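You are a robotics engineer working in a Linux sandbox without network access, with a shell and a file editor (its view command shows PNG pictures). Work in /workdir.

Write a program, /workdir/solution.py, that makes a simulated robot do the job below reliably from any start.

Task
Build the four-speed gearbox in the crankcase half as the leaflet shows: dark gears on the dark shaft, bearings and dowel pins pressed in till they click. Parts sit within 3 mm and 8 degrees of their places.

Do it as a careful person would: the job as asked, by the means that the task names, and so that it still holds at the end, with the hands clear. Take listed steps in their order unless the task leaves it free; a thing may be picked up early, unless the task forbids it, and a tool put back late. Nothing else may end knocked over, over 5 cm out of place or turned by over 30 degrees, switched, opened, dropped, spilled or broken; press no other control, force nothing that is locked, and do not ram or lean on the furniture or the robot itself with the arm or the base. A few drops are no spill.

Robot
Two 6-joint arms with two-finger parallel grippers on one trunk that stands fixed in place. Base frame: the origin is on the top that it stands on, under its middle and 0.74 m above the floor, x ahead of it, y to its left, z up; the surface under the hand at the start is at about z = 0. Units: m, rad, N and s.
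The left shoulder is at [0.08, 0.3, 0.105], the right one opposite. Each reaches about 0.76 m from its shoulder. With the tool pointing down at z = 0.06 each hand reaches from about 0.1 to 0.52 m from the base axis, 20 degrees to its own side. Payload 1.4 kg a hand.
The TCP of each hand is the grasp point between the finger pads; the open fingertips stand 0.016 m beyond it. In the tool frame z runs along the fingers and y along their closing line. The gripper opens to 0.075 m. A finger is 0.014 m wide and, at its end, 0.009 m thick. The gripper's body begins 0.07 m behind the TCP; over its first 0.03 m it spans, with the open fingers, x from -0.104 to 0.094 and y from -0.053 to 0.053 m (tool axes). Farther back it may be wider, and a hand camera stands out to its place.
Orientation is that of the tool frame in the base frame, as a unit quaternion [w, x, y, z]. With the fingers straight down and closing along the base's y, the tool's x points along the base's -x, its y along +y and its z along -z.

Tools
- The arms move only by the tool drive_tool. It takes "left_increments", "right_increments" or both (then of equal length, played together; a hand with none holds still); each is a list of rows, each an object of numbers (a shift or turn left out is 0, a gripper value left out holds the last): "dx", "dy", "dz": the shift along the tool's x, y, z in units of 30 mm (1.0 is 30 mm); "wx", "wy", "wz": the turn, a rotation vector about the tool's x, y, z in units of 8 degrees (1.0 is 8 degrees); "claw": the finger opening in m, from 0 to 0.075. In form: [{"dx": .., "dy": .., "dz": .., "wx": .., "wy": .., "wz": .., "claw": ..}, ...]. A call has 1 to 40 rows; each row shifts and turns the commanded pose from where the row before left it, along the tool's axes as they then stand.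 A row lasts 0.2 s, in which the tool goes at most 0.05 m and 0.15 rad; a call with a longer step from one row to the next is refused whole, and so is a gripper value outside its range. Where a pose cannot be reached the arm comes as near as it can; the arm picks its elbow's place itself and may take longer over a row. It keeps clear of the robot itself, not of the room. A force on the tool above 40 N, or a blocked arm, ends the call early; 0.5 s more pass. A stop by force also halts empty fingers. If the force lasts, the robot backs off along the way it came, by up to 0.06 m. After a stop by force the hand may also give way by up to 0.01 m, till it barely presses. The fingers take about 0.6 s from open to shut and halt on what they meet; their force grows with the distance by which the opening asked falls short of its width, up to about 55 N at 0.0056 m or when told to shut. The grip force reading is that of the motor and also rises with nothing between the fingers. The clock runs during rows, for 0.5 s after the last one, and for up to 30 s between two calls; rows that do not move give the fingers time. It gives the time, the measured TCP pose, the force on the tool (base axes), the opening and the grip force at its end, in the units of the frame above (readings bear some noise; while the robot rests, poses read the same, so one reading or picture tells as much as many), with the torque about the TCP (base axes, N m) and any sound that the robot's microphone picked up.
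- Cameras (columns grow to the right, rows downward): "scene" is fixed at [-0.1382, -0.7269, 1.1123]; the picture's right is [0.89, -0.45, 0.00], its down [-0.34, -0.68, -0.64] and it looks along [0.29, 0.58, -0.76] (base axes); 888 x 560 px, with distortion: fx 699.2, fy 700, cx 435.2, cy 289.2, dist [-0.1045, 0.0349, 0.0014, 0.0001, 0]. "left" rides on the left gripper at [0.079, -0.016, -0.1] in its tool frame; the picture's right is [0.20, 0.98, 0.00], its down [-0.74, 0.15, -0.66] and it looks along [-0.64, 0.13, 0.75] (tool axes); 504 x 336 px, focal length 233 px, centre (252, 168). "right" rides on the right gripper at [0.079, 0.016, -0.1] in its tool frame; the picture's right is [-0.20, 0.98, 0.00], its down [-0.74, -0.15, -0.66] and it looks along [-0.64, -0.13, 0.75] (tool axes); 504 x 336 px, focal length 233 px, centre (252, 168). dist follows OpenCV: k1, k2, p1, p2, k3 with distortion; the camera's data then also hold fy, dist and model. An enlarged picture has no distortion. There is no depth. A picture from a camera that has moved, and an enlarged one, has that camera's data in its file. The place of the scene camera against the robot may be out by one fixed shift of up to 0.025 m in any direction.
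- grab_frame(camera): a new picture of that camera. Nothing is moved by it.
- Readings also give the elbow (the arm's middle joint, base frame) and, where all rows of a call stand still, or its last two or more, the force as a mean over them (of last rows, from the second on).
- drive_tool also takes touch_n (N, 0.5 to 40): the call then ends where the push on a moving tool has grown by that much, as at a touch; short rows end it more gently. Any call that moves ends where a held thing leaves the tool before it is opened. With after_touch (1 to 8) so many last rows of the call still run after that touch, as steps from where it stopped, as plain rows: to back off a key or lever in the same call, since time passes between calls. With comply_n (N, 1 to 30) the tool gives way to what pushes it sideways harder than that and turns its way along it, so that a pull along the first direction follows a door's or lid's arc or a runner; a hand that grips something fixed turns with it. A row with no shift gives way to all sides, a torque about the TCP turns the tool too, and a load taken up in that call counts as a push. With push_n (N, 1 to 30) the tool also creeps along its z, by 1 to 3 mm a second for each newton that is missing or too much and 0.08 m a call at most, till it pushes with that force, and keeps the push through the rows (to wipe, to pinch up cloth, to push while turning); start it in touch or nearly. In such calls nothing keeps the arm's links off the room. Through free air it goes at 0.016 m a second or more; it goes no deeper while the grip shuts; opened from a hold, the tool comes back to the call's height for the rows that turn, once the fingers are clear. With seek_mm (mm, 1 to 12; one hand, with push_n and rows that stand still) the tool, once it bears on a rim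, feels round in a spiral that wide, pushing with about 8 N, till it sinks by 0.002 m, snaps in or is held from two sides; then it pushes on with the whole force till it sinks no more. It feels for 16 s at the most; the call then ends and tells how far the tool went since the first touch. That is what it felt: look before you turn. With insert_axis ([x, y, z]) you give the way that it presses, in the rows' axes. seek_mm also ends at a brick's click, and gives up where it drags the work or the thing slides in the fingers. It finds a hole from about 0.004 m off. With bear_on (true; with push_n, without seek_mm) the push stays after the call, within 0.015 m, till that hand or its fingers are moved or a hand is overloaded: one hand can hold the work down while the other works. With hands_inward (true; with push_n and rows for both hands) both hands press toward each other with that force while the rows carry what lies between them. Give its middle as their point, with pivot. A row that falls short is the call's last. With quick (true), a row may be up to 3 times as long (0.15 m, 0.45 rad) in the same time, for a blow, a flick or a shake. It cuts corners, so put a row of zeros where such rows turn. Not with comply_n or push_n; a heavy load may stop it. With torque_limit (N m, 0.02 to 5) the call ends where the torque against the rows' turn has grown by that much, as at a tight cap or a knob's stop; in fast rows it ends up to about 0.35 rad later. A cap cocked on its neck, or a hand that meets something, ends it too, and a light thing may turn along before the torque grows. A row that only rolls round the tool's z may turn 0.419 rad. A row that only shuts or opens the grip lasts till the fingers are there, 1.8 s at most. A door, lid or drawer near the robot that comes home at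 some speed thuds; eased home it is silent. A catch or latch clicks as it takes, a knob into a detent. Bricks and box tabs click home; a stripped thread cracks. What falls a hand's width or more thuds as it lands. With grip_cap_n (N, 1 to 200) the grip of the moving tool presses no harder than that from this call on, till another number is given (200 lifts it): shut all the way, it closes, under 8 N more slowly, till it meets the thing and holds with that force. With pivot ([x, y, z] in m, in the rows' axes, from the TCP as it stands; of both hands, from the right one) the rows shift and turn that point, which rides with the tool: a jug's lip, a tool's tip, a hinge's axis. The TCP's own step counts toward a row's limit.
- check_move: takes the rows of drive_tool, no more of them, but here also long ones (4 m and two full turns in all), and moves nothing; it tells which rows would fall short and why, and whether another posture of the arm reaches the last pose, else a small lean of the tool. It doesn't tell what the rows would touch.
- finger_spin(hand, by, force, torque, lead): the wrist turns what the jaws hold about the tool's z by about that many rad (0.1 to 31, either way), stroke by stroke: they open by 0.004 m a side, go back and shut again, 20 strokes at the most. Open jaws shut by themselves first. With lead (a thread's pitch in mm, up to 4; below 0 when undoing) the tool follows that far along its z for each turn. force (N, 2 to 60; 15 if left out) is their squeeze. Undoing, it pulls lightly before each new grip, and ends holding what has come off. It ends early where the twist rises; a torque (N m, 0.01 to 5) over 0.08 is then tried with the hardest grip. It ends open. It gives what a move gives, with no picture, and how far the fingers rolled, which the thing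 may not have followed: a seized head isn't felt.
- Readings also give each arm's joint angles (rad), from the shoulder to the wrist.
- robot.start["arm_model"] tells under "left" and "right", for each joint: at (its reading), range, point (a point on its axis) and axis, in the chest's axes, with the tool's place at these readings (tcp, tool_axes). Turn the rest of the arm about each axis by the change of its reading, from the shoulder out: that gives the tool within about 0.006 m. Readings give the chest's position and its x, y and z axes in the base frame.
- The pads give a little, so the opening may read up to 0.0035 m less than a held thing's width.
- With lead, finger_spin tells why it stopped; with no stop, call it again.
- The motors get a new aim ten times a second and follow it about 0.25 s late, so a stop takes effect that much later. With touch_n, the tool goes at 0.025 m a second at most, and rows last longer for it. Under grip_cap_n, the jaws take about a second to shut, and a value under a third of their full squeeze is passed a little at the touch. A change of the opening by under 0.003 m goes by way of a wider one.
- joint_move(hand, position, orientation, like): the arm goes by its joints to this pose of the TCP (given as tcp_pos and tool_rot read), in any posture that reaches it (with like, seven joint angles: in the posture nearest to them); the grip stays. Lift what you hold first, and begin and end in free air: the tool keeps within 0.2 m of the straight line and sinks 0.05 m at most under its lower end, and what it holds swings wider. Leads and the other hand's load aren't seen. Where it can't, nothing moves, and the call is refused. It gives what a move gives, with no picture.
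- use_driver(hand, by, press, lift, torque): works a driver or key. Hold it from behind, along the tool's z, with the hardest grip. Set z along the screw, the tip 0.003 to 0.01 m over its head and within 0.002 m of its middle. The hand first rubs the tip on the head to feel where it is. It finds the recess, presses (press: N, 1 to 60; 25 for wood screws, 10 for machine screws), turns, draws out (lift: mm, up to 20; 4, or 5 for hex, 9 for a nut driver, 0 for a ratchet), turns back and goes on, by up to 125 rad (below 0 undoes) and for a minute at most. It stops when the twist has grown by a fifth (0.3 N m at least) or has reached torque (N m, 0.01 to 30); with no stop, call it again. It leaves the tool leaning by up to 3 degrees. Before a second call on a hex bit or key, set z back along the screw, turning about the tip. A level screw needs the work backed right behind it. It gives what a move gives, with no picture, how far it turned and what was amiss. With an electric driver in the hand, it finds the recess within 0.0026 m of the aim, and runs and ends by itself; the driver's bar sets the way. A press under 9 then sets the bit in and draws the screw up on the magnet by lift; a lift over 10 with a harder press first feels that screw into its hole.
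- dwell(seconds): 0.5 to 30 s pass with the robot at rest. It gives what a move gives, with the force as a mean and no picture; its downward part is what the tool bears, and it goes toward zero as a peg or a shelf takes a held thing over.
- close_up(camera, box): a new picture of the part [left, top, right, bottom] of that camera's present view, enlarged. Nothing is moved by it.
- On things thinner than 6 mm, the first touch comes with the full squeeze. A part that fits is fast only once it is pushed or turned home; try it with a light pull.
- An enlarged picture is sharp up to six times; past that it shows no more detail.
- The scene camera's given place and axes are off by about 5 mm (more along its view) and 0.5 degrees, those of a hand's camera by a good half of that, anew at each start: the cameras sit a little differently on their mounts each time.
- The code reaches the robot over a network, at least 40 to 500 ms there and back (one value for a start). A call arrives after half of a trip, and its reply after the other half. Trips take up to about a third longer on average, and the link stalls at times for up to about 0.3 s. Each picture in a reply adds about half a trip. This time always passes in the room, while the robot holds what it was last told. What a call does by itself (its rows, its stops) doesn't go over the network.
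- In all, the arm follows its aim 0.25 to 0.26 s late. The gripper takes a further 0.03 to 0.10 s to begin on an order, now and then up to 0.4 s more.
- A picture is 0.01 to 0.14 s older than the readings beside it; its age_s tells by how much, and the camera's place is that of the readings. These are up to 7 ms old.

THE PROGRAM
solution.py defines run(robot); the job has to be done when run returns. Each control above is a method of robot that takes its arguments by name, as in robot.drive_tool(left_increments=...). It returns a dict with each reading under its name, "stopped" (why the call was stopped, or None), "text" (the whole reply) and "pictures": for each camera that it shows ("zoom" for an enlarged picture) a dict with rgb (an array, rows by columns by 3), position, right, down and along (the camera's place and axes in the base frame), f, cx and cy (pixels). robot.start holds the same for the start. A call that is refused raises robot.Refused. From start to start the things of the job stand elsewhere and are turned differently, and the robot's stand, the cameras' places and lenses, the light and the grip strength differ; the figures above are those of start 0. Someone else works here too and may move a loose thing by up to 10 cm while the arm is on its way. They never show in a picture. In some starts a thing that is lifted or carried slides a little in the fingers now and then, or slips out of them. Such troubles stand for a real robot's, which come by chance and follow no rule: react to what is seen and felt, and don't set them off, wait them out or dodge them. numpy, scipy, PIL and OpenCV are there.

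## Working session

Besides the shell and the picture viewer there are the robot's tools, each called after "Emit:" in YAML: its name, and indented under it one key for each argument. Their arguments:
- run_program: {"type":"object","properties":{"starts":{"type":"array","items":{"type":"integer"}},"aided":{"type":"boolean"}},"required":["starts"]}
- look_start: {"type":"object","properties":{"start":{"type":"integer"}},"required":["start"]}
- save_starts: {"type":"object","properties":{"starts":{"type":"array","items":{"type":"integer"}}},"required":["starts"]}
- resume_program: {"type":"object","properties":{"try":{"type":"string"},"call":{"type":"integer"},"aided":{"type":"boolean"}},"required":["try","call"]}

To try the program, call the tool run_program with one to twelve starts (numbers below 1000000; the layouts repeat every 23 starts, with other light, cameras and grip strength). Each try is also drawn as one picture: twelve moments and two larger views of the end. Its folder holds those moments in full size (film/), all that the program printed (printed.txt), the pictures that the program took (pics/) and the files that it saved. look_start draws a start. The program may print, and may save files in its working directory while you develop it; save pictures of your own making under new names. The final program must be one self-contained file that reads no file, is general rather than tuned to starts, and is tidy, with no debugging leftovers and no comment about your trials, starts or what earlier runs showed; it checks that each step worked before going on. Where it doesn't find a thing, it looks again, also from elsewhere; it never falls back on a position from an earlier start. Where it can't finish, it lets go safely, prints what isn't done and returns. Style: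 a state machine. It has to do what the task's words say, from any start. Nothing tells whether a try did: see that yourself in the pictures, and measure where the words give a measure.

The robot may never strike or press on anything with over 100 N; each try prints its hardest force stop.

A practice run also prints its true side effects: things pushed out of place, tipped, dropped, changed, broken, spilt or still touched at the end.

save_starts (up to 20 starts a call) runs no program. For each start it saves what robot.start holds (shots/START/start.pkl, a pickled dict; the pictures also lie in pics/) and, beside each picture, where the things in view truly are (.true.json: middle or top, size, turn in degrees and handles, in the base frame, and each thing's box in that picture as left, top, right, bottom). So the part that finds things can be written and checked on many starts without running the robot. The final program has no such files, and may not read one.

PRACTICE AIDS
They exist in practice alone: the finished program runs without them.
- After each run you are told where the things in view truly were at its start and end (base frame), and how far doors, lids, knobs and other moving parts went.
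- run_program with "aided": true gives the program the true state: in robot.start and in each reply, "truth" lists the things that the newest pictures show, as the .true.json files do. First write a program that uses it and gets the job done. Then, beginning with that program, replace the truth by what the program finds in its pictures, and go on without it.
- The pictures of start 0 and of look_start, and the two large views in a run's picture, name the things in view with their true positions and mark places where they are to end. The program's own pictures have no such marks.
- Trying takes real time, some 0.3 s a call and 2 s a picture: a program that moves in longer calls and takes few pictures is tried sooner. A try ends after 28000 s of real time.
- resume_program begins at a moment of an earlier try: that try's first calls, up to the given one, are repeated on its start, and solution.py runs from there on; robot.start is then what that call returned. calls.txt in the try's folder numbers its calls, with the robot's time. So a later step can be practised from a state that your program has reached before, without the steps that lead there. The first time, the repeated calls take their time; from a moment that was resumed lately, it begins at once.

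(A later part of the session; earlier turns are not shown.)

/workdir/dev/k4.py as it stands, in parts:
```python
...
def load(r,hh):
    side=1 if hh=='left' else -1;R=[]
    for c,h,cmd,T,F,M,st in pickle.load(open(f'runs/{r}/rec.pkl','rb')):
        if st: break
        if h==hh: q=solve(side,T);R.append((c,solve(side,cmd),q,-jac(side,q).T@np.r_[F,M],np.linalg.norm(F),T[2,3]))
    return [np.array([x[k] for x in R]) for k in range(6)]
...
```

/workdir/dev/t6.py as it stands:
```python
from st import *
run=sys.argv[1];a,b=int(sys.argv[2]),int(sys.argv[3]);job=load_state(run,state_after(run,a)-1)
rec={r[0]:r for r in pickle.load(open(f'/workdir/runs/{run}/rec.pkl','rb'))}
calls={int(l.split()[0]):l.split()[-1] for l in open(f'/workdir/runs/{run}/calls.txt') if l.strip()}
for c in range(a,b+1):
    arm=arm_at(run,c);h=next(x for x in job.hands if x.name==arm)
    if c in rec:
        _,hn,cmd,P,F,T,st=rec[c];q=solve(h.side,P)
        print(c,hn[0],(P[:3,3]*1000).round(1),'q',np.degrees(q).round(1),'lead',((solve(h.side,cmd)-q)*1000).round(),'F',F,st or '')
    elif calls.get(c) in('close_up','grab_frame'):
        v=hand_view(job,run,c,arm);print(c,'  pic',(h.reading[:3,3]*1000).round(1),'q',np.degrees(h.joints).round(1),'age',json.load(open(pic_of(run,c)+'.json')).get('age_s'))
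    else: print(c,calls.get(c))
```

View /workdir/dev/a.png

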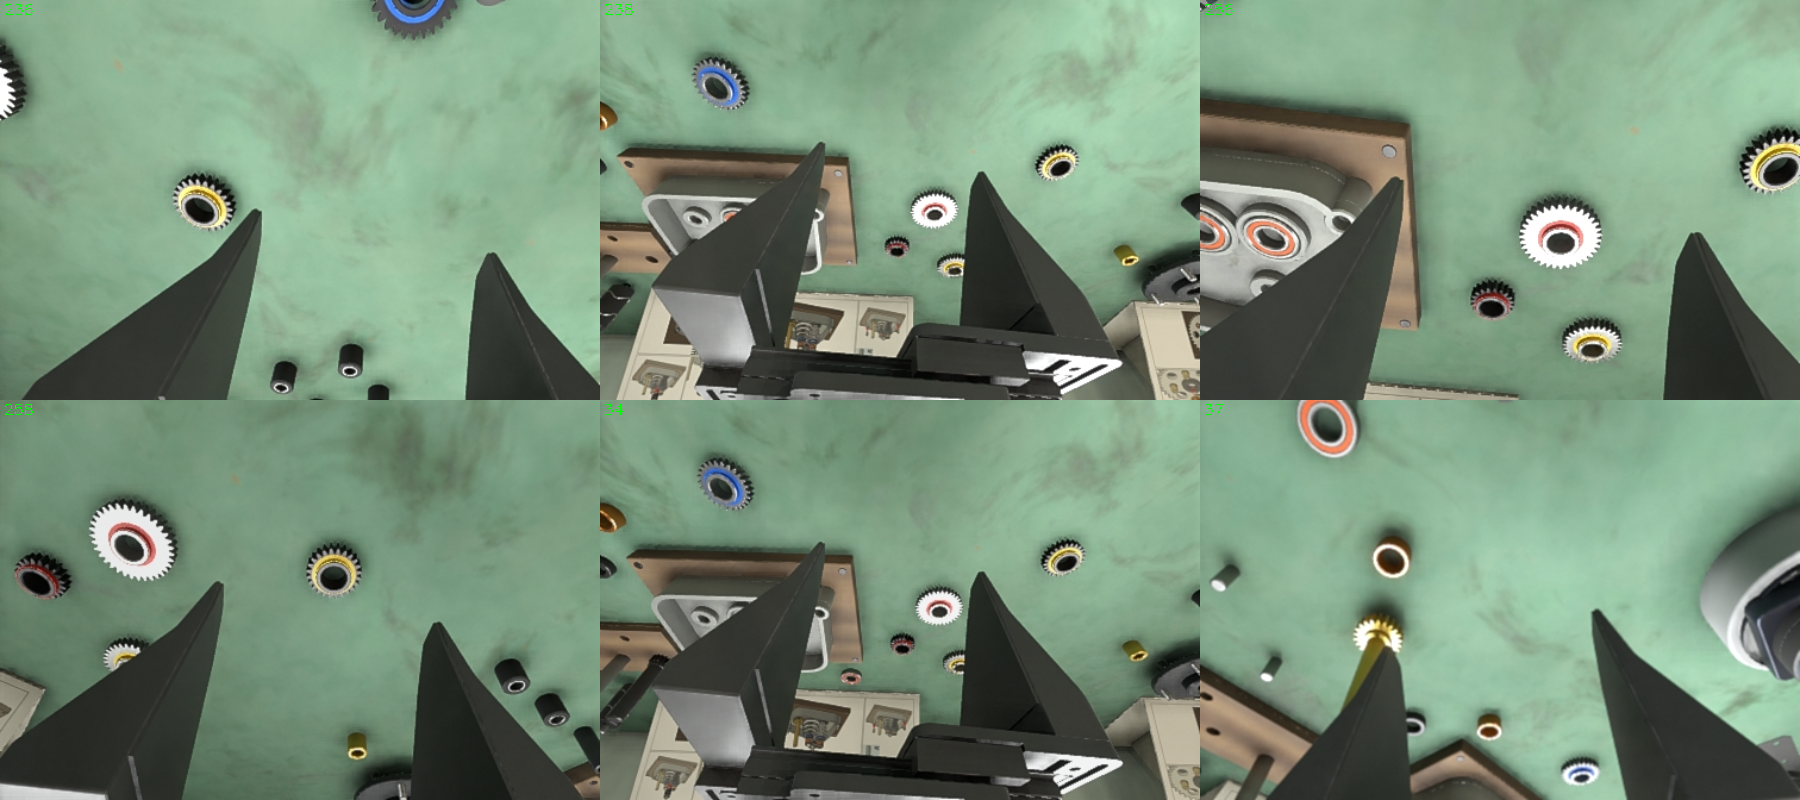

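```bash
cd /workdir && grep -v "rival\|TEXT\| \. drive" runs/014_start8/log.txt | cut -c1-200 | head -150
```

```text
   0    0.0 SURVEY 
   5   10.6   case [ 348.4 -289.     0. ] card [ 528.1 -283.     0. ] missing ['bearing', 'main shaft', 'counter shaft', 'kick shaft', 'white bright gear', 'red bright gear', 'red dark gear', 'yellow 
   5   10.6    
   5   10.6 SEARCH 
   6   10.6   detect 15 kick shaft [ 152. -544.] 163; bearing [ 228. -663.] 101; bronze bush [ 234. -472.] 93; spacer ring [ 302. -521.] 91; bronze bush [ 260. -574.] 86; dowel pin [ 346. -474.] 36
   7   10.6   detect 15 yellow bright gear [ 258. -164.] 219; blue dark gear [ 113. -113.] 141; bearing [ 194. -218.] 99; bronze bush [ 234. -472.] 93; dowel pin [ 276. -331.] 34
   8   10.6   detect 15 red bright gear [267. -63.] 256; blue dark gear [ 113. -113.] 203
   9   10.6   detect 15 main shaft [ 457. -442.] 123; counter shaft [ 455. -496.] 112; dowel pin [ 346. -474.] 38
  10   10.6   detect 15 yellow dark gear [ 487. -265.] 148; main shaft [ 457. -441.] 104; spacer ring [ 477. -375.] 96; red dark gear [ 477. -134.] 91
  11   10.6   detect 15 white bright gear [438. -48.] 275; red dark gear [ 477. -134.] 93
  14   88.3   detect 2 
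  15   88.3   detect 2 blue dark gear [ 113. -113.] 140
  16   88.3   detect 2 blue dark gear [ 113. -113.] 203
  17   88.3   detect 2 
  18   88.3   detect 2 
  19   88.3   detect 2 
  21  104.9   fit Fingers q0.79 n284 d [ 0.3 -1.2  0.8] [-0.1 -0.   0.2] at [ 0.3 -1.2  0.8] z [-0.   0.1]
  22  104.9   fit Case q0.69 n888 d [  9.7 -15.9   4. ] [-1.8  1.4  1.2] at [ 358.1 -304.8    4. ] z [1.4 1.8]
  22  104.9   fit Case q0.69 n888 d [  9.7 -15.8   4.1] [-1.8  1.4  1.2] at [ 358.1 -304.8    4.1] z [1.4 1.8]
  23  104.9   fit Case q0.68 n888 d [-0.  -0.4 -0. ] [-0.   0.1 -0. ] at [ 348.4 -289.3   -0. ] z [0.1 0. ]
  23  104.9   fit Case q0.68 n888 d [-0.  -0.3 -0. ] [-0.   0.1 -0. ] at [ 348.4 -289.3   -0. ] z [0.1 0. ]
  25  113.3   detect 2 
  27  116.6   detect 2 
  30  125.7   fit Fingers q0.68 n284 d [0.6 0.6 1.2] [-0.4 -0.   0.1] at [0.6 0.6 1.2] z [-0.   0.4]
  31  125.7   fit Case q0.50 n842 d [ 16.1 -15.8   3.2] [-0.2 -1.6 -1. ] at [ 364.5 -304.7    3.2] z [-1.6  0.2]
  31  125.7   fit Case q0.74 n845 d [ 19.4 -17.1   3. ] [-2.2 -1.7  0.6] at [ 367.8 -306.1    3. ] z [-1.7  2.2]
  32  125.7   fit Case q0.76 n844 d [ 0.  -0.2  0.1] [-0.2 -0.  -0.1] at [ 348.4 -289.1    0.1] z [-0.   0.2]
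  34  132.3   detect 2 
  36  136.6   detect 2 
  38  141.4   detect 2 
  40  146.6   detect 2 
  42  150.8   detect 2 blue dark gear [ 110. -108.] 149
  44  157.8   detect 2 
  46  161.6   detect 2 
  48  165.6   detect 2 
  50  169.2   detect 2 
  52  174.5   detect 2 
  54  179.1   detect 2 
  56  182.6   detect 2 
  58  185.9   detect 2 blue bright gear [355. 131.] 160
  58  185.9   case [ 348.4 -289.     0. ] card [ 528.1 -283.     0. ] missing ['shift drum']
  58  185.9    bearing [ 228. -663.] 101; bearing [ 194. -218.] 99; main shaft [ 457. -442.] 123; counter shaft [ 455. -496.] 112; kick shaft [ 152. -544.] 163; white bright gear [438. -48.] 275; red 
  58  185.9 CHOOSE ('bearing', 'main')
  58  185.9   plan right  cost 5.9 tilt 5.0 spin -72.0 from [ 228.5 -663.2] 
  58  185.9 APPROACH 
  61  196.6   fit bearing q0.70 n252 d [ 3.4 -4.7  3.1] [-0.6  0.4 12. ] at [ 231.9 -667.9    3.1] z [0.3 0.6]
  62  196.6    truth [ 241. -672.    5.] tilt 0 z [0. 9.]
  62  196.6 GRASP 
  63  199.0   centre True 0 [ 0.3 -1. ] h -0.4
  65  200.2   fit bearing q0.72 n249 d [0.8 0.2 0.2] [-0.1  0.3  0.9] at [ 230.1 -664.3    0.2] z [0.3 0.2]
  72  207.8   centre False 7 [-0.3 -0.1] h -0.8
  75  210.3   fit bearing q0.74 n205 d [-0.2  0.3  1.2] [0.  0.5 1.2] at [ 229.7 -664.    19.6] z [ 0.7 -0.5]
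  75  210.3   hold [ 0.  -0.  19.5] [-4.4  0.9] w 29.6 
  75  210.3 CARRY 
  75  210.3   hold [ 0.  -0.  19.5] [-4.4  0.9] w 29.6 
  75  210.3 SET_DOWN 
  77  218.9   fit bearing q0.81 n211 d [ 0.1  0.2 -0.3] [-0.2 -0.1  0.6] at [224.5  51.1  24.3] z [-0.1 -0.3]
  79  222.5   contact line miss [0.1 2.  7.8] F [-0.9  2.5  8.4]
  82  226.1 CHOOSE ('bearing', 'main')
  82  226.1   plan right  cost 5.9 tilt 5.0 spin 60.0 from [228.1  51. ] 
  82  226.1 APPROACH 
  85  229.7   fit bearing q0.84 n251 d [-1.1  2.   6.6] [-0.8 -0.1 14.8] at [227.   53.    6.6] z [-0.3 -0.8]
  86  229.7    truth [243.  38.   5.] tilt 0 z [0. 9.]
  86  229.7 GRASP 
  87  231.9   centre True 0 [-0.  -0.5] h -0.8
  89  233.1   fit bearing q0.83 n247 d [-0.4 -0.  -0.5] [-0.  -0.   0.6] at [227.   50.8  -0.5] z [ 0. -0.]
  96  240.2   centre False 7 [-0.3  0.1] h -1.7
  99  242.7   fit bearing q0.82 n210 d [ 0.1 -0.1  0.7] [-0.4 -0.4  3. ] at [227.3  51.1  20.2] z [ 0.3 -0.2]
  99  242.7   hold [-0.2  0.  19.3] [-4.1 -0.1] w 30.1 
  99  242.7 CARRY 
  99  242.7   hold [-0.2  0.  19.3] [-4.1 -0.1] w 30.1 
  99  242.7 SET_DOWN 
 101  246.5   fit bearing q0.83 n209 d [-0. -0. -0.] [-0.1 -0.1 -0.3] at [178.9  19.2  22.2] z [-0.1 -0.3]
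 103  250.3   contact line miss [0.2 0.4 3. ] F [-0.2  1.3  6.8]
 106  253.8 CHOOSE ('bearing', 'main')
 106  253.8   plan right  cost 5.9 tilt 5.0 spin 72.0 from [180.2  17.4] 
 106  253.8 APPROACH 
 109  257.7   fit bearing q0.83 n251 d [0.3 1.  1.2] [-0.4 -0.1  0.7] at [180.5  18.4   1.2] z [ 0.1 -0.4]
 110  257.7    truth [195.   6.   5.] tilt 0 z [0. 9.]
 110  257.7 GRASP 
 111  260.0   centre True 0 [-1.1  0.3] h 0.5
 113  261.2   fit bearing q0.87 n247 d [-0.1 -0.4 -0.3] [-0.1 -0.1  2.5] at [180.3  17.4  -0.3] z [ 0.1 -0.1]
 115  263.5   centre True 2 [-0.1  1. ] h -0.4
 118  266.0   fit bearing q0.83 n213 d [-0.1  1.7  0.8] [-0.6  0.   2.8] at [180.2  19.9  23.4] z [-0.  -0.6]
 118  266.0   hold [ 0.4  0.1 20.7] [-4.2 -0.4] w 29.8 
 118  266.0 CARRY 
 120  273.6   fit Case q0.77 n616 d [-1.1 -0.7 -1.9] [-0.2 -0.3 -0.2] at [ 347.3 -289.7   -1.9] z [-0.3  0.2]
 121  273.6   fit bearing q0.69 n214 d [-0.1  0.3  0.3] [ 0.3 -0.  -2.9] at [ 349.1 -247.2   58.5] z [ 0.4 -0.2]
 122  276.2   hold [ 0.6  0.1 20.4] [-4.5 -0.3] w 29.8 short 7.6 spin -72.2
 122  276.2 ALIGN 
 122  276.2   centre True 0 [-1.2  0.5] h 0.2
 123  276.2   fit Case q0.77 n586 d [ 0.1 -0.9 -0.1] [-0.1 -0.2 -0.2] at [ 348.5 -289.9   -0.1] z [-0.2  0.1]
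 125  279.1   centre True 2 [-0.2 -0.2] h 0.3
 125  279.1 ENTER 
 126  281.1   lower [-0.2  1.  -3.9] aim -7.0 F [-2.5 -0.2  2.5]
 126  281.1   height 5.1
 126  281.1 INSERT 
 126  281.1   height 5.1
 126  281.1 RELEASE 
 129  284.4 PRESS 
 131  286.9   fit Case q0.78 n555 d [ 0.2 -0.1  0.5] [ 0.1 -0.2 -0. ] at [ 348.6 -289.     0.5] z [-0.2 -0.1]
 133  289.8   centre True 1 [-0.3  0.5] h -0.4
 134  291.4   lower [-0.3  0.9  0.3] aim 0.0 F [-1.1 -0.4  1.6]
 135  292.8   bear 10 [-1.4 -1.   9. ] [ 348.  -247.6   50.4] True
 138  296.6 CHECK 
 139  296.6   fit Case q0.74 n813 d [-0.5  0.3 -0.2] [ 0.  -0.2  0.1] at [ 347.9 -288.6   -0.2] z [-0.2 -0. ]
 140  296.6   fit bearing q0.65 n223 d [-0.1 -0.2  1. ] [-0.1  0.1 -7.2] at [ 348.5 -248.7   27. ] z [0.  0.1]
 140  296.6    truth [ 360. -258.   31.] tilt 0 z [26. 35.]
 140  296.6 CHOOSE ('bearing', 'counter')
 140  296.6   plan right  cost 6.8 tilt 0.0 spin -0.0 from [ 193.8 -218.5] 
 140  296.6 APPROACH 
 143  305.9   fit bearing q0.73 n251 d [-0.2  1.8  0.7] [ 0.2  0.4 -2.2] at [ 193.6 -216.7    0.7] z [ 0.4 -0.3]
 144  305.9    truth [ 360. -258.   31.] tilt 0 z [26. 35.]
 144  305.9 GRASP 
 145  308.3   centre True 0 [-0.6  0.3] h -0.5
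 147  309.5   fit bearing q0.71 n251 d [-0.1 -0.2  0.4] [ 0.   0.1 -0.8] at [ 193.6 -217.8    0.4] z [ 0.1 -0. ]
 150  312.8   centre True 3 [-1.  -0.1] h -0.1
 153  315.3   fit bearing q0.67 n217 d [-0.5 -0.5  0.4] [-0.1  0.4 -3.3] at [ 192.2 -218.8   23.6] z [-0.1 -0.1]
 153  315.3   hold [-1.4  0.2 20.3] [ 0.8 -0.3] w 30.3 
 153  315.3 CARRY 
 155  321.8   fit Case q0.77 n548 d [-1.   1.  -1.3] [-0.5 -0.1 -0.4] at [ 347.4 -287.9   -1.3] z [-0.1  0.5]
 156  321.8   fit bearing q0.67 n219 d [-0.  0. -0.] [ 0.  -0.1 -0. ] at [ 349.  -288.3   57.1] z [-0.1 -0.6]
 157  324.2   hold [-1.4  0.2 20.3] [ 1.  -0.2] w 30.3 short 7.8 spin 83.8
 157  324.2 ALIGN 
 157  324.2   centre True 0 [-0.5  0.3] h 0.3
 158  324.2   fit Case q0.79 n531 d [ 0.1  1.4 -0. ] [-0.2 -0.2  0.1] at [ 348.5 -287.5   -0. ] z [-0.2  0.2]
 158  324.2   centre True 0 [-0.6 -0.6] h 0.3
 158  324.2 ENTER 
 159  326.8   lower [-0.3 -0.5 -3.8] aim -7.0 F [-1.4  0.3  3.1]
 159  326.8   height 5.2
 159  326.8 INSERT 
 159  326.8   height 5.2
 159  326.8 RELEASE 
 162  330.1 PRESS 
 164  333.2   fit Case q0.77 n668 d [-1.1 -0.4  0.3] [-0.2  0.1 -0. ] at [ 347.3 -289.4    0.3] z [0.1 0.2]
 166  336.1   centre True 1 [-0.1 -0.6] h 1.0
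 167  337.9   lower [-0.2  0.   1.4] aim 0.0 F [-1.9  0.   1. ]
 168  339.2   bear 10 [-0.8  0.   9.4] [ 346.3 -293.9   51.4] True
 171  342.9 CHECK 
 172  342.9   fit Case q0.77 n717 d [-0.5 -1.3  0.8] [-0.2  0.2 -0.2] at [ 347.9 -290.3    0.8] z [0.2 0.2]
 173  342.9   fit bearing q0.57 n223 d [-0.   0.   1.3] [-0.3  0.1 -1.1] at [ 348.4 -288.9   27.3] z [-0.2  0.1]
 173  342.9    truth [ 360. -258.   31.] tilt 0 z [26. 35.]
 173  342.9 CHOOSE ('main shaft', 'main')
 173  342.9   plan right  cost 0.5 tilt 15.0 spin -12.0 from [ 457.3 -441.6] 
 173  342.9 APPROACH 
 176  350.0   fit main shaft q0.78 n213 d [ 2.3 -0.3 -1.6] [ 0.6  0.7 26.1] at [ 459.6 -442.     4.4] z [ 0.8 -0.5]
 177  350.0    truth [ 469. -449.   54.] tilt 0 z [  6. 102.]
 177  350.0 GRASP 
 178  351.6   centre True 0 [-0.5  0.6] h -1.5
 180  353.2   fit main shaft q0.75 n211 d [-1.5  0.4  0.6] [ 0.6  0.3 26. ] at [ 459.  -441.4    6.6] z [ 0.6 -0.3]
```

```bash
cd /workdir && grep -v "rival\|TEXT\| \. drive" runs/014_start8/log.txt | cut -c1-200 | sed -n '150,400p' | grep -v "detect [0-9]* $" | tail -60; python3 - <<'E'
import json
d=json.load(open('/workdir/shots/8/pics/000_scene.true.json'))
for t in (d if isinstance(d,list) else d.get('things',d)): print(t['name'],t.get('centre'),t.get('box'))
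E
```

```text
 180  353.2   fit main shaft q0.75 n211 d [-1.5  0.4  0.6] [ 0.6  0.3 26. ] at [ 459.  -441.4    6.6] z [ 0.6 -0.3]
 181  354.8   centre True 1 [0.3 0.6] h 0.7
 184  357.4   fit main shaft q0.74 n172 d [-1.4  0.7 -1.8] [ 1.2  0.3 -0.3] at [ 458.5 -441.3   29.3] z [ 0.8 -0.4]
 184  357.4   hold [22.5  0.5 93.1] [-15.3  -0.6] w 15.9 
 184  357.4 CARRY 
 186  362.0   fit Case q0.80 n701 d [ 1.8 -0.1  0.6] [-0.2 -0.4 -0.1] at [ 350.2 -289.     0.6] z [-0.4  0.2]
 187  362.0   fit main shaft q0.73 n173 d [-0.3 -0.2 -0. ] [ 0.1  0.6 -0.5] at [ 346.6 -248.3   57.2] z [0.5 0.4]
 188  364.3   hold [22.8  0.2 93. ] [-15.7  -0.1] w 15.9 short 0.0 spin -12.2
 188  364.3 ALIGN 
 189  365.3   centre True 1 [-0.2  0.1] h -0.1
 190  365.3   fit Case q0.78 n686 d [-0.2 -0.3 -0.2] [-0.  -0.  -0.1] at [ 348.3 -289.3   -0.2] z [-0.  0.]
 190  365.3   centre True 0 [-0.1  0.3] h 0.6
 190  365.3 ENTER 
 191  368.0   lower [-0.6 -0.5 -8.3] aim -7.0 F [-1.2 -0.3 -2.9]
 191  368.0   height 0.7
 191  368.0 INSERT 
 192  369.2   contact line miss [ 0.2 -0.2  1.8] F [ 1.7  1.4 -0.8]
 192  369.2   height -0.2
 192  369.2 RELEASE 
 195  373.4 CHECK 
 196  373.4   fit Case q0.80 n686 d [-0.6 -0.4 -0.7] [-0.   0.2 -0.1] at [ 347.8 -289.4   -0.7] z [0.2 0. ]
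 197  373.4   fit main shaft q0.74 n214 d [ 0.6 -0.4 -0.5] [0.9 0.3 0.7] at [ 349.1 -248.9   25.5] z [ 0.8 -0.4]
 197  373.4   fit main shaft q0.72 n214 d [ 0.1 -0.2  0.2] [0.4 0.2 0.7] at [ 348.6 -248.7   26.2] z [ 0.8 -0.4]
 197  373.4   fit main shaft q0.72 n214 d [ 0.1 -0.2  0.2] [2.9 1.3 0.7] at [ 348.6 -248.7   26.2] z [ 0.8 -0.4]
 197  373.4   fit main shaft q0.68 n213 d [ 0.2 -0.3  0.3] [1.2 3.9 0.3] at [ 348.7 -248.7   26.3] z [ 0.2 -0.1]
 197  373.4    truth [ 360. -258.   74.] tilt 0 z [ 26. 122.]
 197  373.4 CHOOSE ('counter shaft', 'counter')
 197  373.4   plan right  cost 1.1 tilt 15.0 spin -24.0 from [ 455.2 -496.4] 
 197  373.4 APPROACH 
 200  379.5   fit counter shaft q0.80 n180 d [ 5.4 -1.1 -3. ] [ 0.2 -0.3 -9.9] at [ 460.6 -497.5    3. ] z [-0.3 -0.2]
 201  379.5    truth [ 467. -504.   54.] tilt 0 z [  6. 102.]
 201  379.5 GRASP 
 202  381.2   centre True 0 [ 0.2 -0.9] h -0.6
 204  382.8   fit counter shaft q0.67 n179 d [-0.9  2.8 -0.7] [-0.  -0.3 -1.1] at [ 458.2 -495.5    5.3] z [-0.3  0.1]
 207  386.1   centre True 3 [0.5 0.7] h 0.8
 210  388.7   fit counter shaft q0.85 n135 d [-1.   1.3  0.2] [ 1.   1.2 -1.6] at [ 457.9 -495.    32.2] z [ 0.4 -1.1]
 211  390.0   TEST DROP
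 213  391.9   EXC Interrupted('the part has slipped out') ['grip:988', 'send:1597']
 213  391.9 RECOVER 
 217  396.4 CHOOSE ('counter shaft', 'counter')
 217  396.4 SEARCH 
 219  398.8   detect 2 counter shaft LYING [ 419. -494.] 82
 270  599.5   case [ 348.4 -289.     0. ] card [ 528.1 -283.     0. ] missing ['shift drum']
 270  599.5    counter shaft LYING [ 419. -494.] 82; kick shaft [ 152. -544.] 163; white bright gear [438. -48.] 275; red bright gear [267. -63.] 256; red dark gear [ 477. -134.] 93; yellow bright gea
 270  599.5 CHOOSE ('counter shaft', 'counter')
 270  599.5   plan left  cost inf tilt 90.0 spin 0.0 from [ 418.6 -494.5] LYING
 270  599.5 RETIRE 
 271  614.1 Not done: counter shaft (counter) is not in place.
Not done: white bright gear (counter) is not in place.
Not done: kick shaft (kick) is not in place.
Not done: red dark gear (main) is not in place.
Not done: red bright gear (counter) is not in place.
Not done: yellow dark gear (main) is not in plac
 271  614.1 calib left [ -2.  -10.7   4.5  -0.6   1.1   2.4] [ 4.6 13.6 12.3 14.2  7.2  7.3] [ 0.1 -0.   0.   1.   1.4 -1.4  0.1 -0.  -0.   0.   0.  -0.   0. ] [-10.4   7.1   0.1] [ 0.  -0.3 -0. ]
 271  614.1 calib right [ 0.6 -1.4 -2.   1.1  0.9  1.1] [ 2.6 16.9 13.1 11.3  6.8 10.3] [-0.5  0.5  0.   2.  -2.6 -0.1  0.2  0.4 -0.1 -0.  -0.1  0.   1.2] [-4.   6.8 -2.2] [-0.2 -0.8 -0.2]
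dark main shaft [0.469, -0.449, 0.054] [353, 225, 368, 267]
bright counter shaft [0.467, -0.504, 0.054] [365, 204, 378, 246]
shift drum [0.323, -0.708, 0.041] [466, 163, 483, 198]
kick starter shaft [0.165, -0.553, 0.055] [527, 217, 547, 267]
white-ringed bright gear [0.448, -0.057, 0.008] [260, 431, 305, 472]
red-ringed bright gear [0.277, -0.072, 0.008] [378, 455, 415, 492]
red-ringed dark gear [0.488, -0.142, 0.008] [271, 388, 294, 409]
yellow-ringed bright gear [0.269, -0.172, 0.008] [407, 402, 439, 432]
yellow-ringed dark gear [0.498, -0.274, 0.008] [297, 324, 321, 345]
blue-ringed bright gear [0.368, 0.108, 0.008] [271, 557, 304, 591]
blue-ringed dark gear [0.125, -0.122, 0.008] [492, 454, 525, 486]
spacer ring [0.488, -0.383, 0.005] [331, 283, 346, 297]
bronze bush [0.246, -0.48, 0.007] [478, 272, 492, 287]
spacer ring [0.314, -0.529, 0.005] [448, 248, 462, 260]
bronze bush [0.272, -0.583, 0.007] [477, 232, 490, 245]
shaft bearing [0.241, -0.672, 0.005] [501, 207, 517, 220]
```

View /workdir/runs/014_start8/film.png

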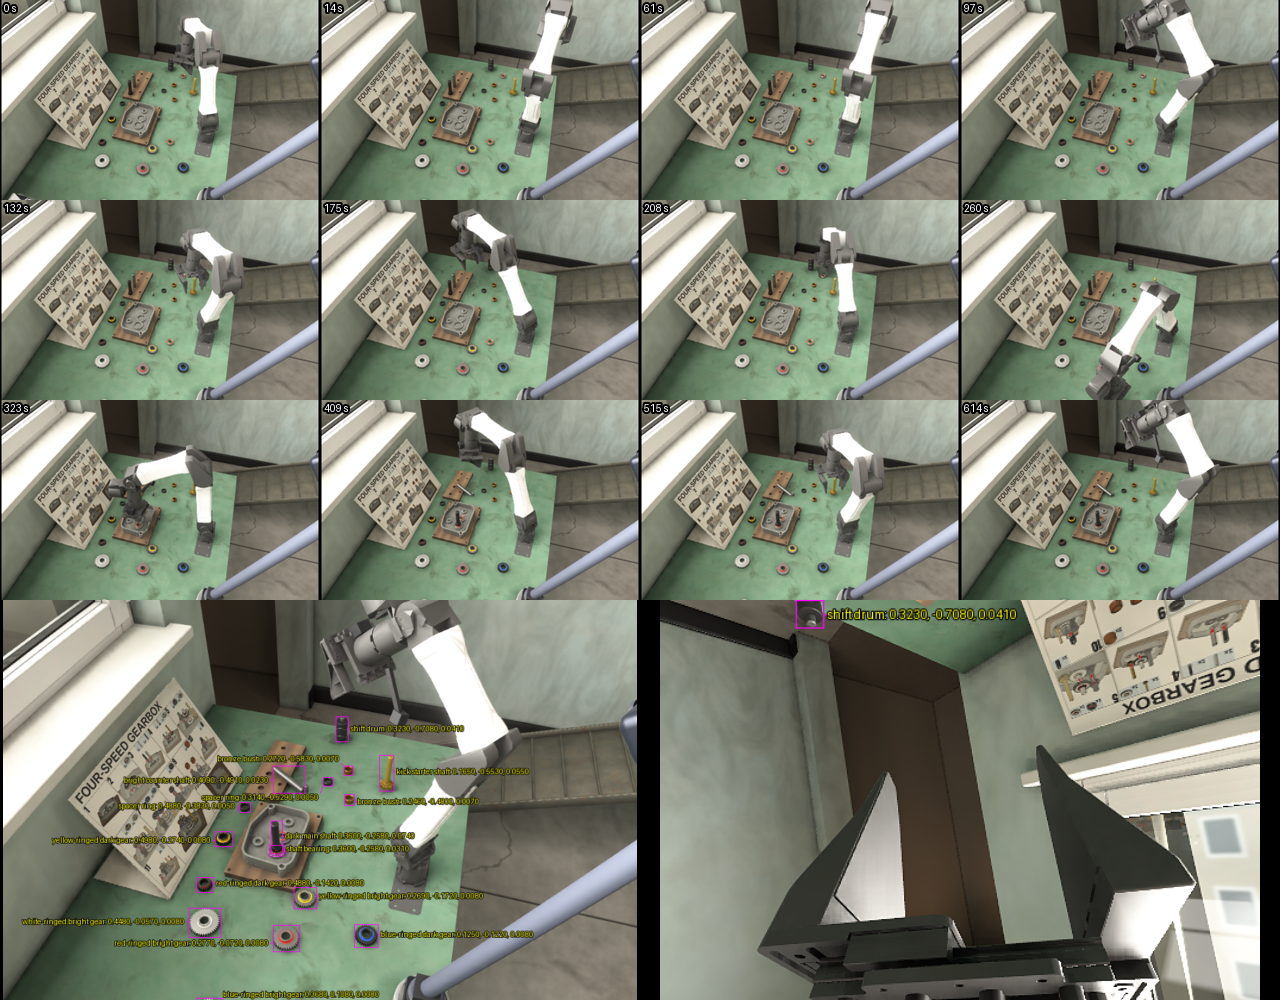

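```bash
cd /workdir && grep -v "rival\|TEXT\| \. drive" runs/014_start9/log.txt | cut -c1-200 | grep -v "detect [0-9]* $" | awk '/CHOOSE \(.main shaft/{f=1} f' | head -90
```

```text
 215  781.8 CHOOSE ('main shaft', 'main')
 215  781.8   plan left  cost 4.4 tilt -54.5 spin -0.0 from [ 397.9 -163. ] LYING
 215  781.8 APPROACH 
 218  787.7   fit main shaft q0.32 n154 d [-6.9 -5.6 19.7] [-0.3 -2.5 -2.9] at [ 389.  -216.6   32.5] z [-0.1 57.3]
 218  787.7    truth [441. -55.  54.] tilt 0 z [  6. 102.]
 218  787.7 SEARCH 
 223  814.4   detect 3 main shaft LYING [472. -87.] 47; main shaft LYING [486. -62.] 46
 250  956.5   detect 2 red bright gear [518. 151.] 111
 256  982.8   detect 2 spacer ring [265.  67.] 46
 258  989.9   detect 2 spacer ring [ 338. -100.] 114
 277 1045.4   case [376.8 106.7   0. ] card [554.  108.8   0. ] missing ['red dark gear']
 277 1045.4    main shaft LYING [472. -87.] 47; counter shaft LYING [308. 146.] 75; kick shaft [ 554. -195.] 175; white bright gear [324. 298.] 179; red bright gear [518. 151.] 111; yellow bright gear
 277 1045.4 CHOOSE ('main shaft', 'main')
 278 1057.3   plan right relay [181.6 -16.6   0. ] False cost 9.3 tilt 112.5 spin 0.0 from [472.3 -86.6] LYING
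 278 1057.3 APPROACH 
 281 1063.3   fit main shaft q0.11 n46 d [-16.2   8.7  -0.7] [-3.  -0.1 17.5] at [ 431.6 -119.1   12.2] z [26.7 50.7]
 281 1063.3    truth [448. -48.  55.] tilt 13 z [  5. 105.]
 281 1063.3 SEARCH 
 283 1066.8   detect 2 main shaft [464. -51.] 80; main shaft [ 458. -108.] 41
 334 1248.6   detect 1 spacer ring [524. 155.] 47
 339 1264.3   case [376.8 106.7   0. ] card [554.  108.8   0. ] missing ['red dark gear']
 339 1264.3    main shaft [464. -51.] 80; counter shaft LYING [308. 146.] 75; kick shaft [ 554. -195.] 175; white bright gear [324. 298.] 179; red bright gear [518. 151.] 111; yellow bright gear [122.
 339 1264.3 CHOOSE ('main shaft', 'main')
 339 1264.3   plan left  cost 2.5 tilt 30.0 spin -48.0 from [463.7 -50.8] 
 339 1264.3 APPROACH 
 342 1273.1   fit main shaft q0.73 n209 d [-5.  -1.9  0.2] [ 1.3  0.9 -1.9] at [458.7 -52.7   6.2] z [ 1.3 -0.9]
 343 1273.1    truth [441. -55.  54.] tilt 0 z [  6. 102.]
 343 1273.1 GRASP 
 349 1279.7   centre True 5 [-1.  -0.9] h -4.1
 351 1281.1   fit main shaft q0.62 n220 d [-0.3 -0.   1.3] [0.5 0.1 7.6] at [461.9 -52.7   7.3] z [ 0.3 -0.4]
 356 1286.8   centre True 5 [0.6 0.3] h 0.5
 359 1289.3   fit main shaft q0.65 n183 d [-2.5  1.7 -1.1] [ 2.2  1.6 22.1] at [456.8 -48.3  29.7] z [ 2.6 -0.8]
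 360 1291.4   TEST DROP
 362 1293.7   EXC Interrupted('the part has slipped out') ['grip:988', 'send:1597']
 362 1293.7 RECOVER 
 366 1298.4 CHOOSE ('main shaft', 'main')
 366 1298.4 SEARCH 
 368 1300.7   detect 2 main shaft [464. -54.] 66
 419 1472.8   detect 1 spacer ring [524. 155.] 44
 424 1489.7   case [376.8 106.7   0. ] card [554.  108.8   0. ] missing ['red dark gear']
 424 1489.7    main shaft [464. -54.] 66; counter shaft LYING [308. 146.] 75; kick shaft [ 554. -195.] 175; white bright gear [324. 298.] 179; red bright gear [518. 151.] 111; yellow bright gear [122.
 424 1489.7 CHOOSE ('main shaft', 'main')
 424 1489.7   plan left  cost 2.6 tilt 30.0 spin -48.0 from [463.5 -54.4] 
 424 1489.7 APPROACH 
 427 1498.5   fit main shaft q0.67 n199 d [-7.8  5.9  5.8] [-0.2 -0.1 -1.4] at [455.7 -48.4  11.8] z [-0.1  0.2]
 428 1498.5    truth [435. -51.  63.] tilt 0 z [ 15. 111.]
 428 1498.5 GRASP 
 435 1506.0   centre True 6 [ 0.  -0.7] h 1.6
 437 1507.7   fit main shaft q0.64 n221 d [ 1.  -1.   2.4] [-0.2 -0.1 -1.3] at [458.9 -51.    8.4] z [-0.1  0.2]
 444 1515.1   centre False 7 [-0.8  0.9] h 2.6
 447 1517.7   fit main shaft q0.63 n181 d [-0.6 -0.1  0.5] [-0.1 -0.1  0.8] at [455.8 -47.8  33. ] z [-0.2  0.2]
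 447 1517.7   hold [42.  1. 86.] [-28.1  -0.3] w 15.7 
 447 1517.7 CARRY 
 449 1522.2   fit Case q0.73 n573 d [ 4.6 -1.7 -2.4] [-0.6 -0.8  0. ] at [381.4 105.   -2.4] z [-0.8  0.6]
 450 1522.2   fit main shaft q0.58 n181 d [ 0.6 -0.1 -0.6] [0.6 0.4 1.5] at [371.7 148.1  59.7] z [ 1.6 -1.4]
 450 1522.2   fit main shaft q0.59 n181 d [ 0.7 -0.1 -0.7] [0.7 0.5 1.6] at [371.7 148.   59.6] z [ 1.6 -1.4]
 452 1526.5   hold [41.8  1.3 86.7] [-28.8  -0.4] w 15.7 short 0.0 spin -36.1
 452 1526.5 ALIGN 
 454 1528.5   centre True 2 [ 0.9 -1.2] h 1.3
 455 1528.5   fit Case q0.74 n627 d [ 0.4  0.1 -0.2] [0.1 0.  0.1] at [377.2 106.7  -0.2] z [ 0.  -0.1]
 462 1536.0   centre False 7 [0.4 1.5] h 1.6
 462 1536.0 ENTER 
 463 1538.0   lower [-1.5 -0.9 -3.7] aim -7.0 F [-0.9 -1.1  0.4]
 463 1538.0   height 5.3
 463 1538.0 INSERT 
 464 1539.2   contact line miss [-2.  -1.2  7.6] F [-0.1 -0.3  3.5]
 464 1539.2   height 5.6
 464 1539.2 RELEASE 
 467 1543.2 CHECK 
 468 1543.2   fit Case q0.68 n500 d [-0.3  0.7 -0.4] [-0.1  0.2 -0.2] at [376.5 107.3  -0.4] z [0.2 0.1]
 468 1543.2   fit Case q0.68 n500 d [-0.3  0.7 -0.4] [-0.1  0.2 -0.2] at [376.5 107.3  -0.4] z [0.2 0.1]
 469 1543.2   fit main shaft q0.21 n213 d [ 0.8 -0.6 15.9] [-0.5  0.5  4.1] at [377.6 146.6  41.9] z [0.4 0.6]
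 471 1548.5   fit Case q0.70 n667 d [-0.2 -1.  -0.9] [-0.   0.2 -0.1] at [376.6 105.6  -0.9] z [0.2 0. ]
 472 1548.5   fit main shaft q0.15 n214 d [-0.6 -0.7 -8.2] [-0.5 -0.6  8.6] at [376.2 146.5  17.8] z [-0.7  0.3]
 474 1553.3   fit Case q0.69 n727 d [ 0.9 -0.4  0.5] [-0.  -0.4  0.1] at [377.8 106.3   0.5] z [-0.4  0. ]
 474 1553.3   fit Case q0.69 n727 d [ 0.9 -0.4  0.5] [-0.  -0.4  0.1] at [377.8 106.3   0.5] z [-0.4  0. ]
 475 1553.3   fit main shaft q0.22 n176 d [ -0.8   0.1 -10.5] [-0.8  0.1 -2.4] at [376.1 147.3  15.5] z [-0.   0.8]
 475 1553.3    truth [392. 110.  51.] tilt 81 z [32. 70.]
 475 1553.3 CHOOSE ('counter shaft', 'counter')
 475 1553.3   plan left  cost inf tilt 90.0 spin -0.0 from [307.6 145.5] LYING
 475 1553.3 RETIRE 
 476 1567.9 Not done: counter shaft (counter) is not in place.
Not done: white bright gear (counter) is not in place.
Not done: kick shaft (kick) is not in place.
Not done: red dark gear (main) is not in place.
Not done: red bright gear (counter) is not in place.
Not done: yellow dark gear (main) is not in plac
 476 1567.9 calib left [-0.9 -5.  -2.5 -6.1 -4.4  0.6] [ 5.2 15.6 15.5 14.6  3.5 12.7] [-0.1  0.2  0.2 -0.8 -0.1 -2.8 -0.2  0.8  0.2 -0.2  0.   0.2  0.5] [13.8  1.9  1. ] [ 0.4 -0.7  0. ]
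 476 1567.9 calib right [-1.2 -5.5  1.   0.2  1.9  0.6] [ 4.9 15.5 14.3 12.4  9.2  7.6] [ 0.1 -0.1 -0.1 -2.7 -1.1 -2.1  0.1 -0.   0.  -0.  -0.  -0.  -0.1] [7.8 3.5 0.2] [ 0.1 -0.   0.1]
```

```bash
cd /workdir && for s in 0 4 5; do echo "== $s"; grep -v "rival\|TEXT\| \. drive" runs/014_start$s/log.txt | cut -c1-170 | awk '/CHOOSE \(.counter shaft/{f=1} /CHOOSE \(.white/{f=0} f' | grep "plan\|hold\|lower\|fit counter\|height" | head -24; done
```

```text
== 0
 173  388.5   plan right  cost 2.0 tilt 25.0 spin 24.0 from [ 460.2 -147.6] 
 176  396.3   fit counter shaft q0.85 n173 d [ 4.4 -4.4 -0.4] [-0.8  0.5  3.9] at [ 464.5 -152.     5.6] z [0.6 0.8]
 181  401.7   fit counter shaft q0.80 n179 d [-2.5 -0.1 -0.1] [-0.3  0.3 25.9] at [ 461.1 -149.5    5.9] z [0.2 0.3]
 190  412.7   fit counter shaft q0.83 n137 d [-0.5 -0.5  0.6] [ 0.8  0.6 36.2] at [ 460.9 -149.9   26.3] z [ 1.2 -0. ]
 190  412.7   hold [32.6  0.2 86.5] [-23.9  -0.4] w 16.0 
 193  419.2   fit counter shaft q0.73 n135 d [ 0.1 -0.2  0.3] [-0.2 -0.3  8.1] at [378.9 119.7  58.9] z [0.3 0.2]
 194  422.6   hold [32.6  0.1 86.2] [-23.5  -0.5] w 15.9 short 0.0 spin 71.8
 215  448.4   lower [-1.1 -0.5 -2.2] aim -7.0 F [ 0.6  0.2 -0.4]
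 216  450.0   lower [-1.6 -0.3 -2.5] aim -9.0 F [-0.6 -0.9 -1. ]
 217  451.8   lower [-1.3 -0.2 -0.4] aim 5.5 F [ 0.8  1.1 -1.9]
 217  451.8   height 8.6
 224  457.9   fit counter shaft q0.77 n136 d [-0.  -0.4  0.6] [-0.6  0.1 -1.4] at [379.5 125.6  39.5] z [ 0.2 -0.5]
 240  479.9   lower [-2.1 -2.1  1.2] aim -7.0 F [ 0.3  0.  -0.7]
 241  481.9   lower [-1.8 -2.8 -0.2] aim -9.0 F [0.4 0.  1.7]
 242  483.5   lower [-1.6 -2.6  2.6] aim 5.5 F [2.  4.1 0.1]
 242  483.5   height 11.6
 246  485.9   fit counter shaft q0.75 n136 d [ 0.  -0.1  0.2] [-0.2 -0.  -6.9] at [380.  124.4  41.8] z [-0.3 -0.8]
 261  506.4   lower [-1.1  0.4 -4.7] aim -7.0 F [-1.5 -1.8 -1.4]
 261  506.4   height 4.3
 262  507.8   height 1.8
 267  512.7   fit counter shaft q0.73 n165 d [0.2 0.5 0.3] [-0.1  0.2 -7.9] at [378.9 125.1  26.3] z [-0.1  0.2]
 267  512.7   fit counter shaft q0.74 n166 d [-0.   0.2  0.4] [ -0.1   0.2 -10.7] at [378.7 124.7  26.4] z [-0.   0.3]
 267  512.7   fit counter shaft q0.10 n162 d [ 0.1 -0.   0.2] [  1.3   0.8 -16.7] at [378.8 124.5  26.2] z [-3.4  1.6]
 267  512.7   fit counter shaft q0.72 n166 d [-0.   0.2  0.4] [-0.6  3.  -5. ] at [378.7 124.7  26.4] z [-0.   0.4]
== 4
 168  409.5   plan right  cost 2.2 tilt 25.0 spin 24.0 from [ 466.  -116.7] 
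 171  415.6   fit counter shaft q0.80 n181 d [ 2.9  0.8 -0.1] [-0.3  0.8 -5.3] at [ 468.9 -115.9    5.9] z [0.8 0.3]
 176  422.4   fit counter shaft q0.79 n179 d [-1.6 -1.   0.6] [-0.2  0.1 -4.7] at [ 467.  -117.     6.6] z [0.2 0.2]
 181  429.9   fit counter shaft q0.81 n138 d [-0.8 -1.3  1. ] [ -0.4  -0.6 -45.9] at [ 465.  -118.5   26.9] z [0.1 0.7]
 181  429.9   hold [33.9 -0.5 85.3] [-23.2   0.5] w 15.7 
 184  436.1   fit counter shaft q0.74 n138 d [ 0.2  0.5 -0.8] [-0.5  0.4 -1. ] at [346.5  93.9  56.5] z [0.5 0.4]
 185  440.1   hold [33.7 -0.4 86.3] [-23.7   0.2] w 15.7 short 0.0 spin 59.9
 195  454.9   lower [0.1 0.3 1.9] aim -7.0 F [-0.3 -1.3 -1.1]
 196  457.1   lower [-0.3  0.1 -1.5] aim -9.0 F [-0.5 -2.3 -1.9]
 197  458.9   lower [-0.4  0.1  0.3] aim 5.5 F [-0.2  0.1 -2.1]
 197  458.9   height 9.3
 201  461.7   fit counter shaft q0.75 n137 d [ 0.  -0.   0.1] [-0.  -0.1 10.1] at [349.5  94.3  39.5] z [-0.4  0.4]
 212  480.7   lower [0.5 0.  2.8] aim -7.0 F [-1.6 -1.2 -1.6]
 213  482.9   lower [ 0.6 -1.2 -2.2] aim -9.0 F [-1.8 -2.6 -2.7]
 214  484.8   lower [ 0.7 -0.6  1.6] aim 5.5 F [ 1.6  2.1 -0.1]
 214  484.8   height 10.6
 220  490.4   fit counter shaft q0.73 n136 d [ 0.1  0.1 -0.1] [-0.  -0.   0.7] at [349.1  93.   38.6] z [-0.4  0.8]
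 222  496.5   lower [-1.5 -2.2  0.4] aim -7.0 F [-0.4 -1.1 -1.7]
 223  498.4   lower [-1.8 -2.3  0.2] aim -9.0 F [ 0.  -0.1  0. ]
 224  500.4   lower [-1.7 -2.1  3.5] aim 5.5 F [ 1.8  1.6 -0.8]
 225  502.5   height 37.6
 228  504.4   fit counter shaft q0.74 n135 d [-0.2 -0.1 -0. ] [-0.   0.1  6. ] at [346.3  93.5  56.5] z [0.3 0.3]
 229  508.4   hold [33.8 -0.4 86.2] [-23.8   0.2] w 15.7 short 0.0 spin 59.9
 234  512.6   fit counter shaft q0.74 n137 d [ 0.1  0.  -0. ] [-0.  -0.   2.5] at [349.5  94.9  39.2] z [-0.4  0.3]
== 5
 342  785.1   plan right  cost 2.1 tilt 25.0 spin 24.0 from [ 454.3 -116.1] 
 345  790.3   fit counter shaft q0.82 n180 d [0.1 1.7 0.1] [-0.6  1.2 -4.2] at [ 454.4 -114.4    6.1] z [1.2 0.5]
 349  793.6   fit counter shaft q0.77 n178 d [-1.6 -0.5  0.9] [-0.3  0.4 -5.3] at [ 454.4 -114.7    6.9] z [0.4 0.2]
 355  799.7   fit counter shaft q0.81 n140 d [-1.  -1.3 -0.2] [-0.7  1.1 14.5] at [ 451.9 -116.9   27.1] z [1.6 0.7]
 355  799.7   hold [35.7 -0.9 86. ] [-24.8   0.4] w 15.8 
 358  806.0   fit counter shaft q0.78 n139 d [-0.9 -0.6  1.3] [ 0.3 -0.8 18.1] at [352.3  95.2  55.9] z [-0.1 -0.4]
 359  808.5   hold [35.9 -0.3 84.5] [-24.    0.3] w 15.8 short 0.0 spin 71.7
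 379  828.4   lower [0.9 2.4 0.6] aim -7.0 F [-2.  -1.3  1.1]
 380  829.9   lower [1.8 3.8 0.5] aim -9.0 F [-0.8 -1.1  2.1]
 381  831.1   lower [2.9 5.  3.7] aim 5.5 F [ 0.9  1.3 -0.2]
 381  831.1   height 12.7
 390  838.0   fit counter shaft q0.76 n138 d [-0.2  0.2 -0.2] [ 0.3  0.2 -0.6] at [352.3 100.5  36.7] z [1.  1.1]
 401  850.6   lower [-0.7 -0.3 -6. ] aim -7.0 F [-2.8 -3.4 -2.9]
 401  850.6   height 3.0
 402  852.0   height 0.6
 407  856.3   fit counter shaft q0.74 n152 d [-0.2  0.2 -0.6] [ 0.2 -0.6  8.2] at [352.2  98.9  25.4] z [-0.  -0.6]
 407  856.3   fit counter shaft q0.74 n159 d [-0.1  0.   0. ] [ 0.2 -0.9 -2.6] at [352.3  98.8  26. ] z [-0.4 -1.1]
 407  856.3   fit counter shaft q0.16 n161 d [ 0.2 -0.1  0.1] [1.5 0.3 0.4] at [352.7  98.7  26.1] z [-1.6  0.4]
 407  856.3   fit counter shaft q0.39 n162 d [ 0.2 -0.1 -0.1] [ 2.3 -1.6 -3. ] at [352.6  98.7  25.9] z [-0.7  0.2]
```

```bash
cd /workdir/dev && python3 t6.py 014_start4 183 215; grep "calib" ../runs/014_start4/log.txt
```

```text
183   pic [353.1  96.4 148.9] q [52.2 45.5 35.7 76.2 84.7 -5. ] age 0.046
184   pic [353.2  96.4 149.1] q [52.2 45.5 35.6 76.3 84.7 -5. ] age 0.026
185 r [354.2  92.7 129.4] q [51.9 42.5 45.5 70.  84.9 -5.1] lead [ -3. -32.  11. -35.   6.  -3.] F [2.7, 3.1, 0.7] 
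186 r [354.5  95.5 129.7] q [52.  42.5 45.6 69.3 84.8 -4.9] lead [ -2. -30. -12. -22.   1.  -2.] F [-0.9, -0.9, -3.2] 
187 r [354.7  95.5 130. ] q [52.  42.5 45.6 69.3 84.7 -5. ] lead [  2. -32. -10. -25.   2.   1.] F [-0.1, -0.1, -2.7] 
188 r [356.1  97.4 131.2] q [52.  42.7 44.9 69.2 84.8 -5. ] lead [  0. -38.   1. -25.  -2.  -1.] F [2.8, 4.4, -1.5] 
189   pic [355.3  97.8 131.3] q [52.1 42.5 45.3 68.9 84.7 -4.9] age 0.049
190 r [356.9  96.1 131.9] q [52.1 42.4 45.3 69.1 85.5 -5. ] lead [  1. -36.  -9.   6.   4.   2.] F [2.7, 2.6, -1.2] 
191 r [356.7  96.3 131.6] q [52.1 42.3 45.5 68.9 85.3 -5. ] lead [  1. -15. -14.  -5.  -9.   1.] F [1.4, 0.9, -0.1] 
192 r [357.1  96.  132. ] q [52.  42.5 45.2 69.1 85.4 -5. ] lead [  1. -39.  -5. -12.  -3.  -1.] F [-1.1, -0.4, -2.8] 
193 r [356.8  96.3 132. ] q [52.  42.3 45.4 68.9 85.2 -5.1] lead [  1. -16. -14.  -5.  -8.   1.] F [1.3, 2.1, -1.1] 
194   pic [355.9  96.7 131.9] q [52.1 42.3 45.5 68.9 85.2 -4.9] age 0.042
195 r [355.8  96.4 130.3] q [52.1 42.4 45.7 68.8 85.3 -5. ] lead [  0.  18. -14.  -6.  -3.   1.] F [-0.3, -1.3, -1.1] 
196 r [355.6  96.8 127. ] q [52.2 42.8 45.6 68.9 85.4 -5. ] lead [ -1.  13. -10.  -8.  -3.   1.] F [-0.5, -2.3, -1.9] 
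197 r [355.5  96.6 128.7] q [52.2 42.6 45.5 69.  85.3 -5. ] lead [  1. -45.  -9. -10.  -0.  -0.] F [-0.2, 0.1, -2.1] 
198 r [355.5  96.6 129.1] q [52.2 42.7 45.4 69.1 85.3 -5. ] lead [  1. -46.  -6. -11.  -1.  -0.] F [0.5, 0.3, -3.1] 
199 r [355.8  96.1 132.2] q [52.1 42.1 45.9 68.8 85.2 -5. ] lead [  2. -36. -18.  -2.  -0.  -1.] F [0.5, 0.9, -2.1] 
200   pic [355.4  96.7 132.4] q [52.1 42.2 45.5 69.  85.2 -4.9] age 0.021
201   pic [355.3  96.9 133. ] q [52.2 42.3 45.2 69.1 85.2 -4.8] age 0.039
202 r [354.9  95.9 130.9] q [52.2 42.2 45.9 68.9 85.4 -5. ] lead [  0. -18. -21.  -4.   6.   3.] F [3.4, 2.9, 0.1] 
203 r [355.9  96.9 137. ] q [52.2 41.6 45.7 68.6 85.3 -5. ] lead [  2. -32.  -7. -21.   0.  -0.] F [2.2, 3.9, 0.8] 
204 r [354.5  95.6 135.8] q [52.2 41.6 45.8 69.  85.4 -4.9] lead [ -0.   2. -12.   4.  -2.  -1.] F [0.6, 0.8, -0.9] 
205 r [354.5  95.8 136.2] q [52.2 41.5 46.  68.8 85.3 -4.9] lead [  1. -15. -13. -23.  -0.  -0.] F [-0.6, -1.3, -2.0] 
206 r [356.1  97.7 136.2] q [52.2 41.6 45.9 68.3 85.4 -5. ] lead [  0.   1.  -8. -17.   6.   0.] F [0.8, 1.5, -0.9] 
207 r [355.2  96.4 136.5] q [52.2 41.4 46.  68.6 85.4 -5. ] lead [  1. -14. -13.   9.  -1.   0.] F [1.6, 0.5, -2.5] 
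208 r [355.3  96.5 136.1] q [52.2 41.5 46.1 68.5 85.4 -5. ] lead [  1.   3. -11.  -5.  -1.  -0.] F [0.1, 0.7, -0.9] 
209   pic [354.5  97.2 136.1] q [52.3 41.7 45.7 68.8 85.4 -4.8] age 0.04
210 r [355.4  96.3 135.4] q [52.3 41.5 46.2 68.5 85.6 -5. ] lead [  1.   8. -19.  -1.   5.   2.] F [-0.6, -1.5, -1.2] 
211 r [355.1  96.4 135.9] q [52.2 41.6 45.9 68.7 85.4 -4.9] lead [  2. -15.  -6. -10.  -6.  -1.] F [0.0, -0.4, -2.3] 
212 r [355.7  96.4 130.8] q [52.2 42.2 45.8 68.8 85.3 -5. ] lead [ 2. 21. -8. -8.  0.  2.] F [-1.6, -1.2, -1.6] 
213 r [356.1  96.2 125.9] q [52.2 42.8 45.9 68.8 85.6 -5. ] lead [  0.  16. -11.  -6.  -5.  -0.] F [-1.8, -2.6, -2.7] 
214 r [356.   96.3 129.7] q [52.2 42.7 45.3 69.2 85.4 -5.1] lead [  1. -42.   1. -14.   2.   1.] F [1.6, 2.1, -0.1] 
215 r [356.1  96.3 129.8] q [52.1 42.7 45.2 69.2 85.4 -5.1] lead [  1. -38.  -8.  -8.  -1.  -0.] F [0.1, -1.4, -3.2] 
 984 1875.9 calib left [ 1.4  8.5 -1.6 13.  -0.  -1.2] [ 4.5 24.8 14.4 10.6  9.6  8.5] [ 0.2  0.5  0.3  1.2  0.9  1.9 -0.   0.5  0.2  0.1 -0.   0.1  0.8] [-4.7 -8.5 -1. ] [ 0.2 -1.  -0.1]
 984 1875.9 calib right [-2.5 -8.2 -2.3  3.4 -1.6 -2.3] [ 4.1 22.5 15.6 15.3  8.4 10.2] [ 0.2  0.2  0.3 -1.1  1.1 -2.2 -0.2  0.4  0.3 -0.3 -0.5  0.1  0.2] [-14.5  -7.   -1.7] [ 0.  -0.8  0.1]
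```

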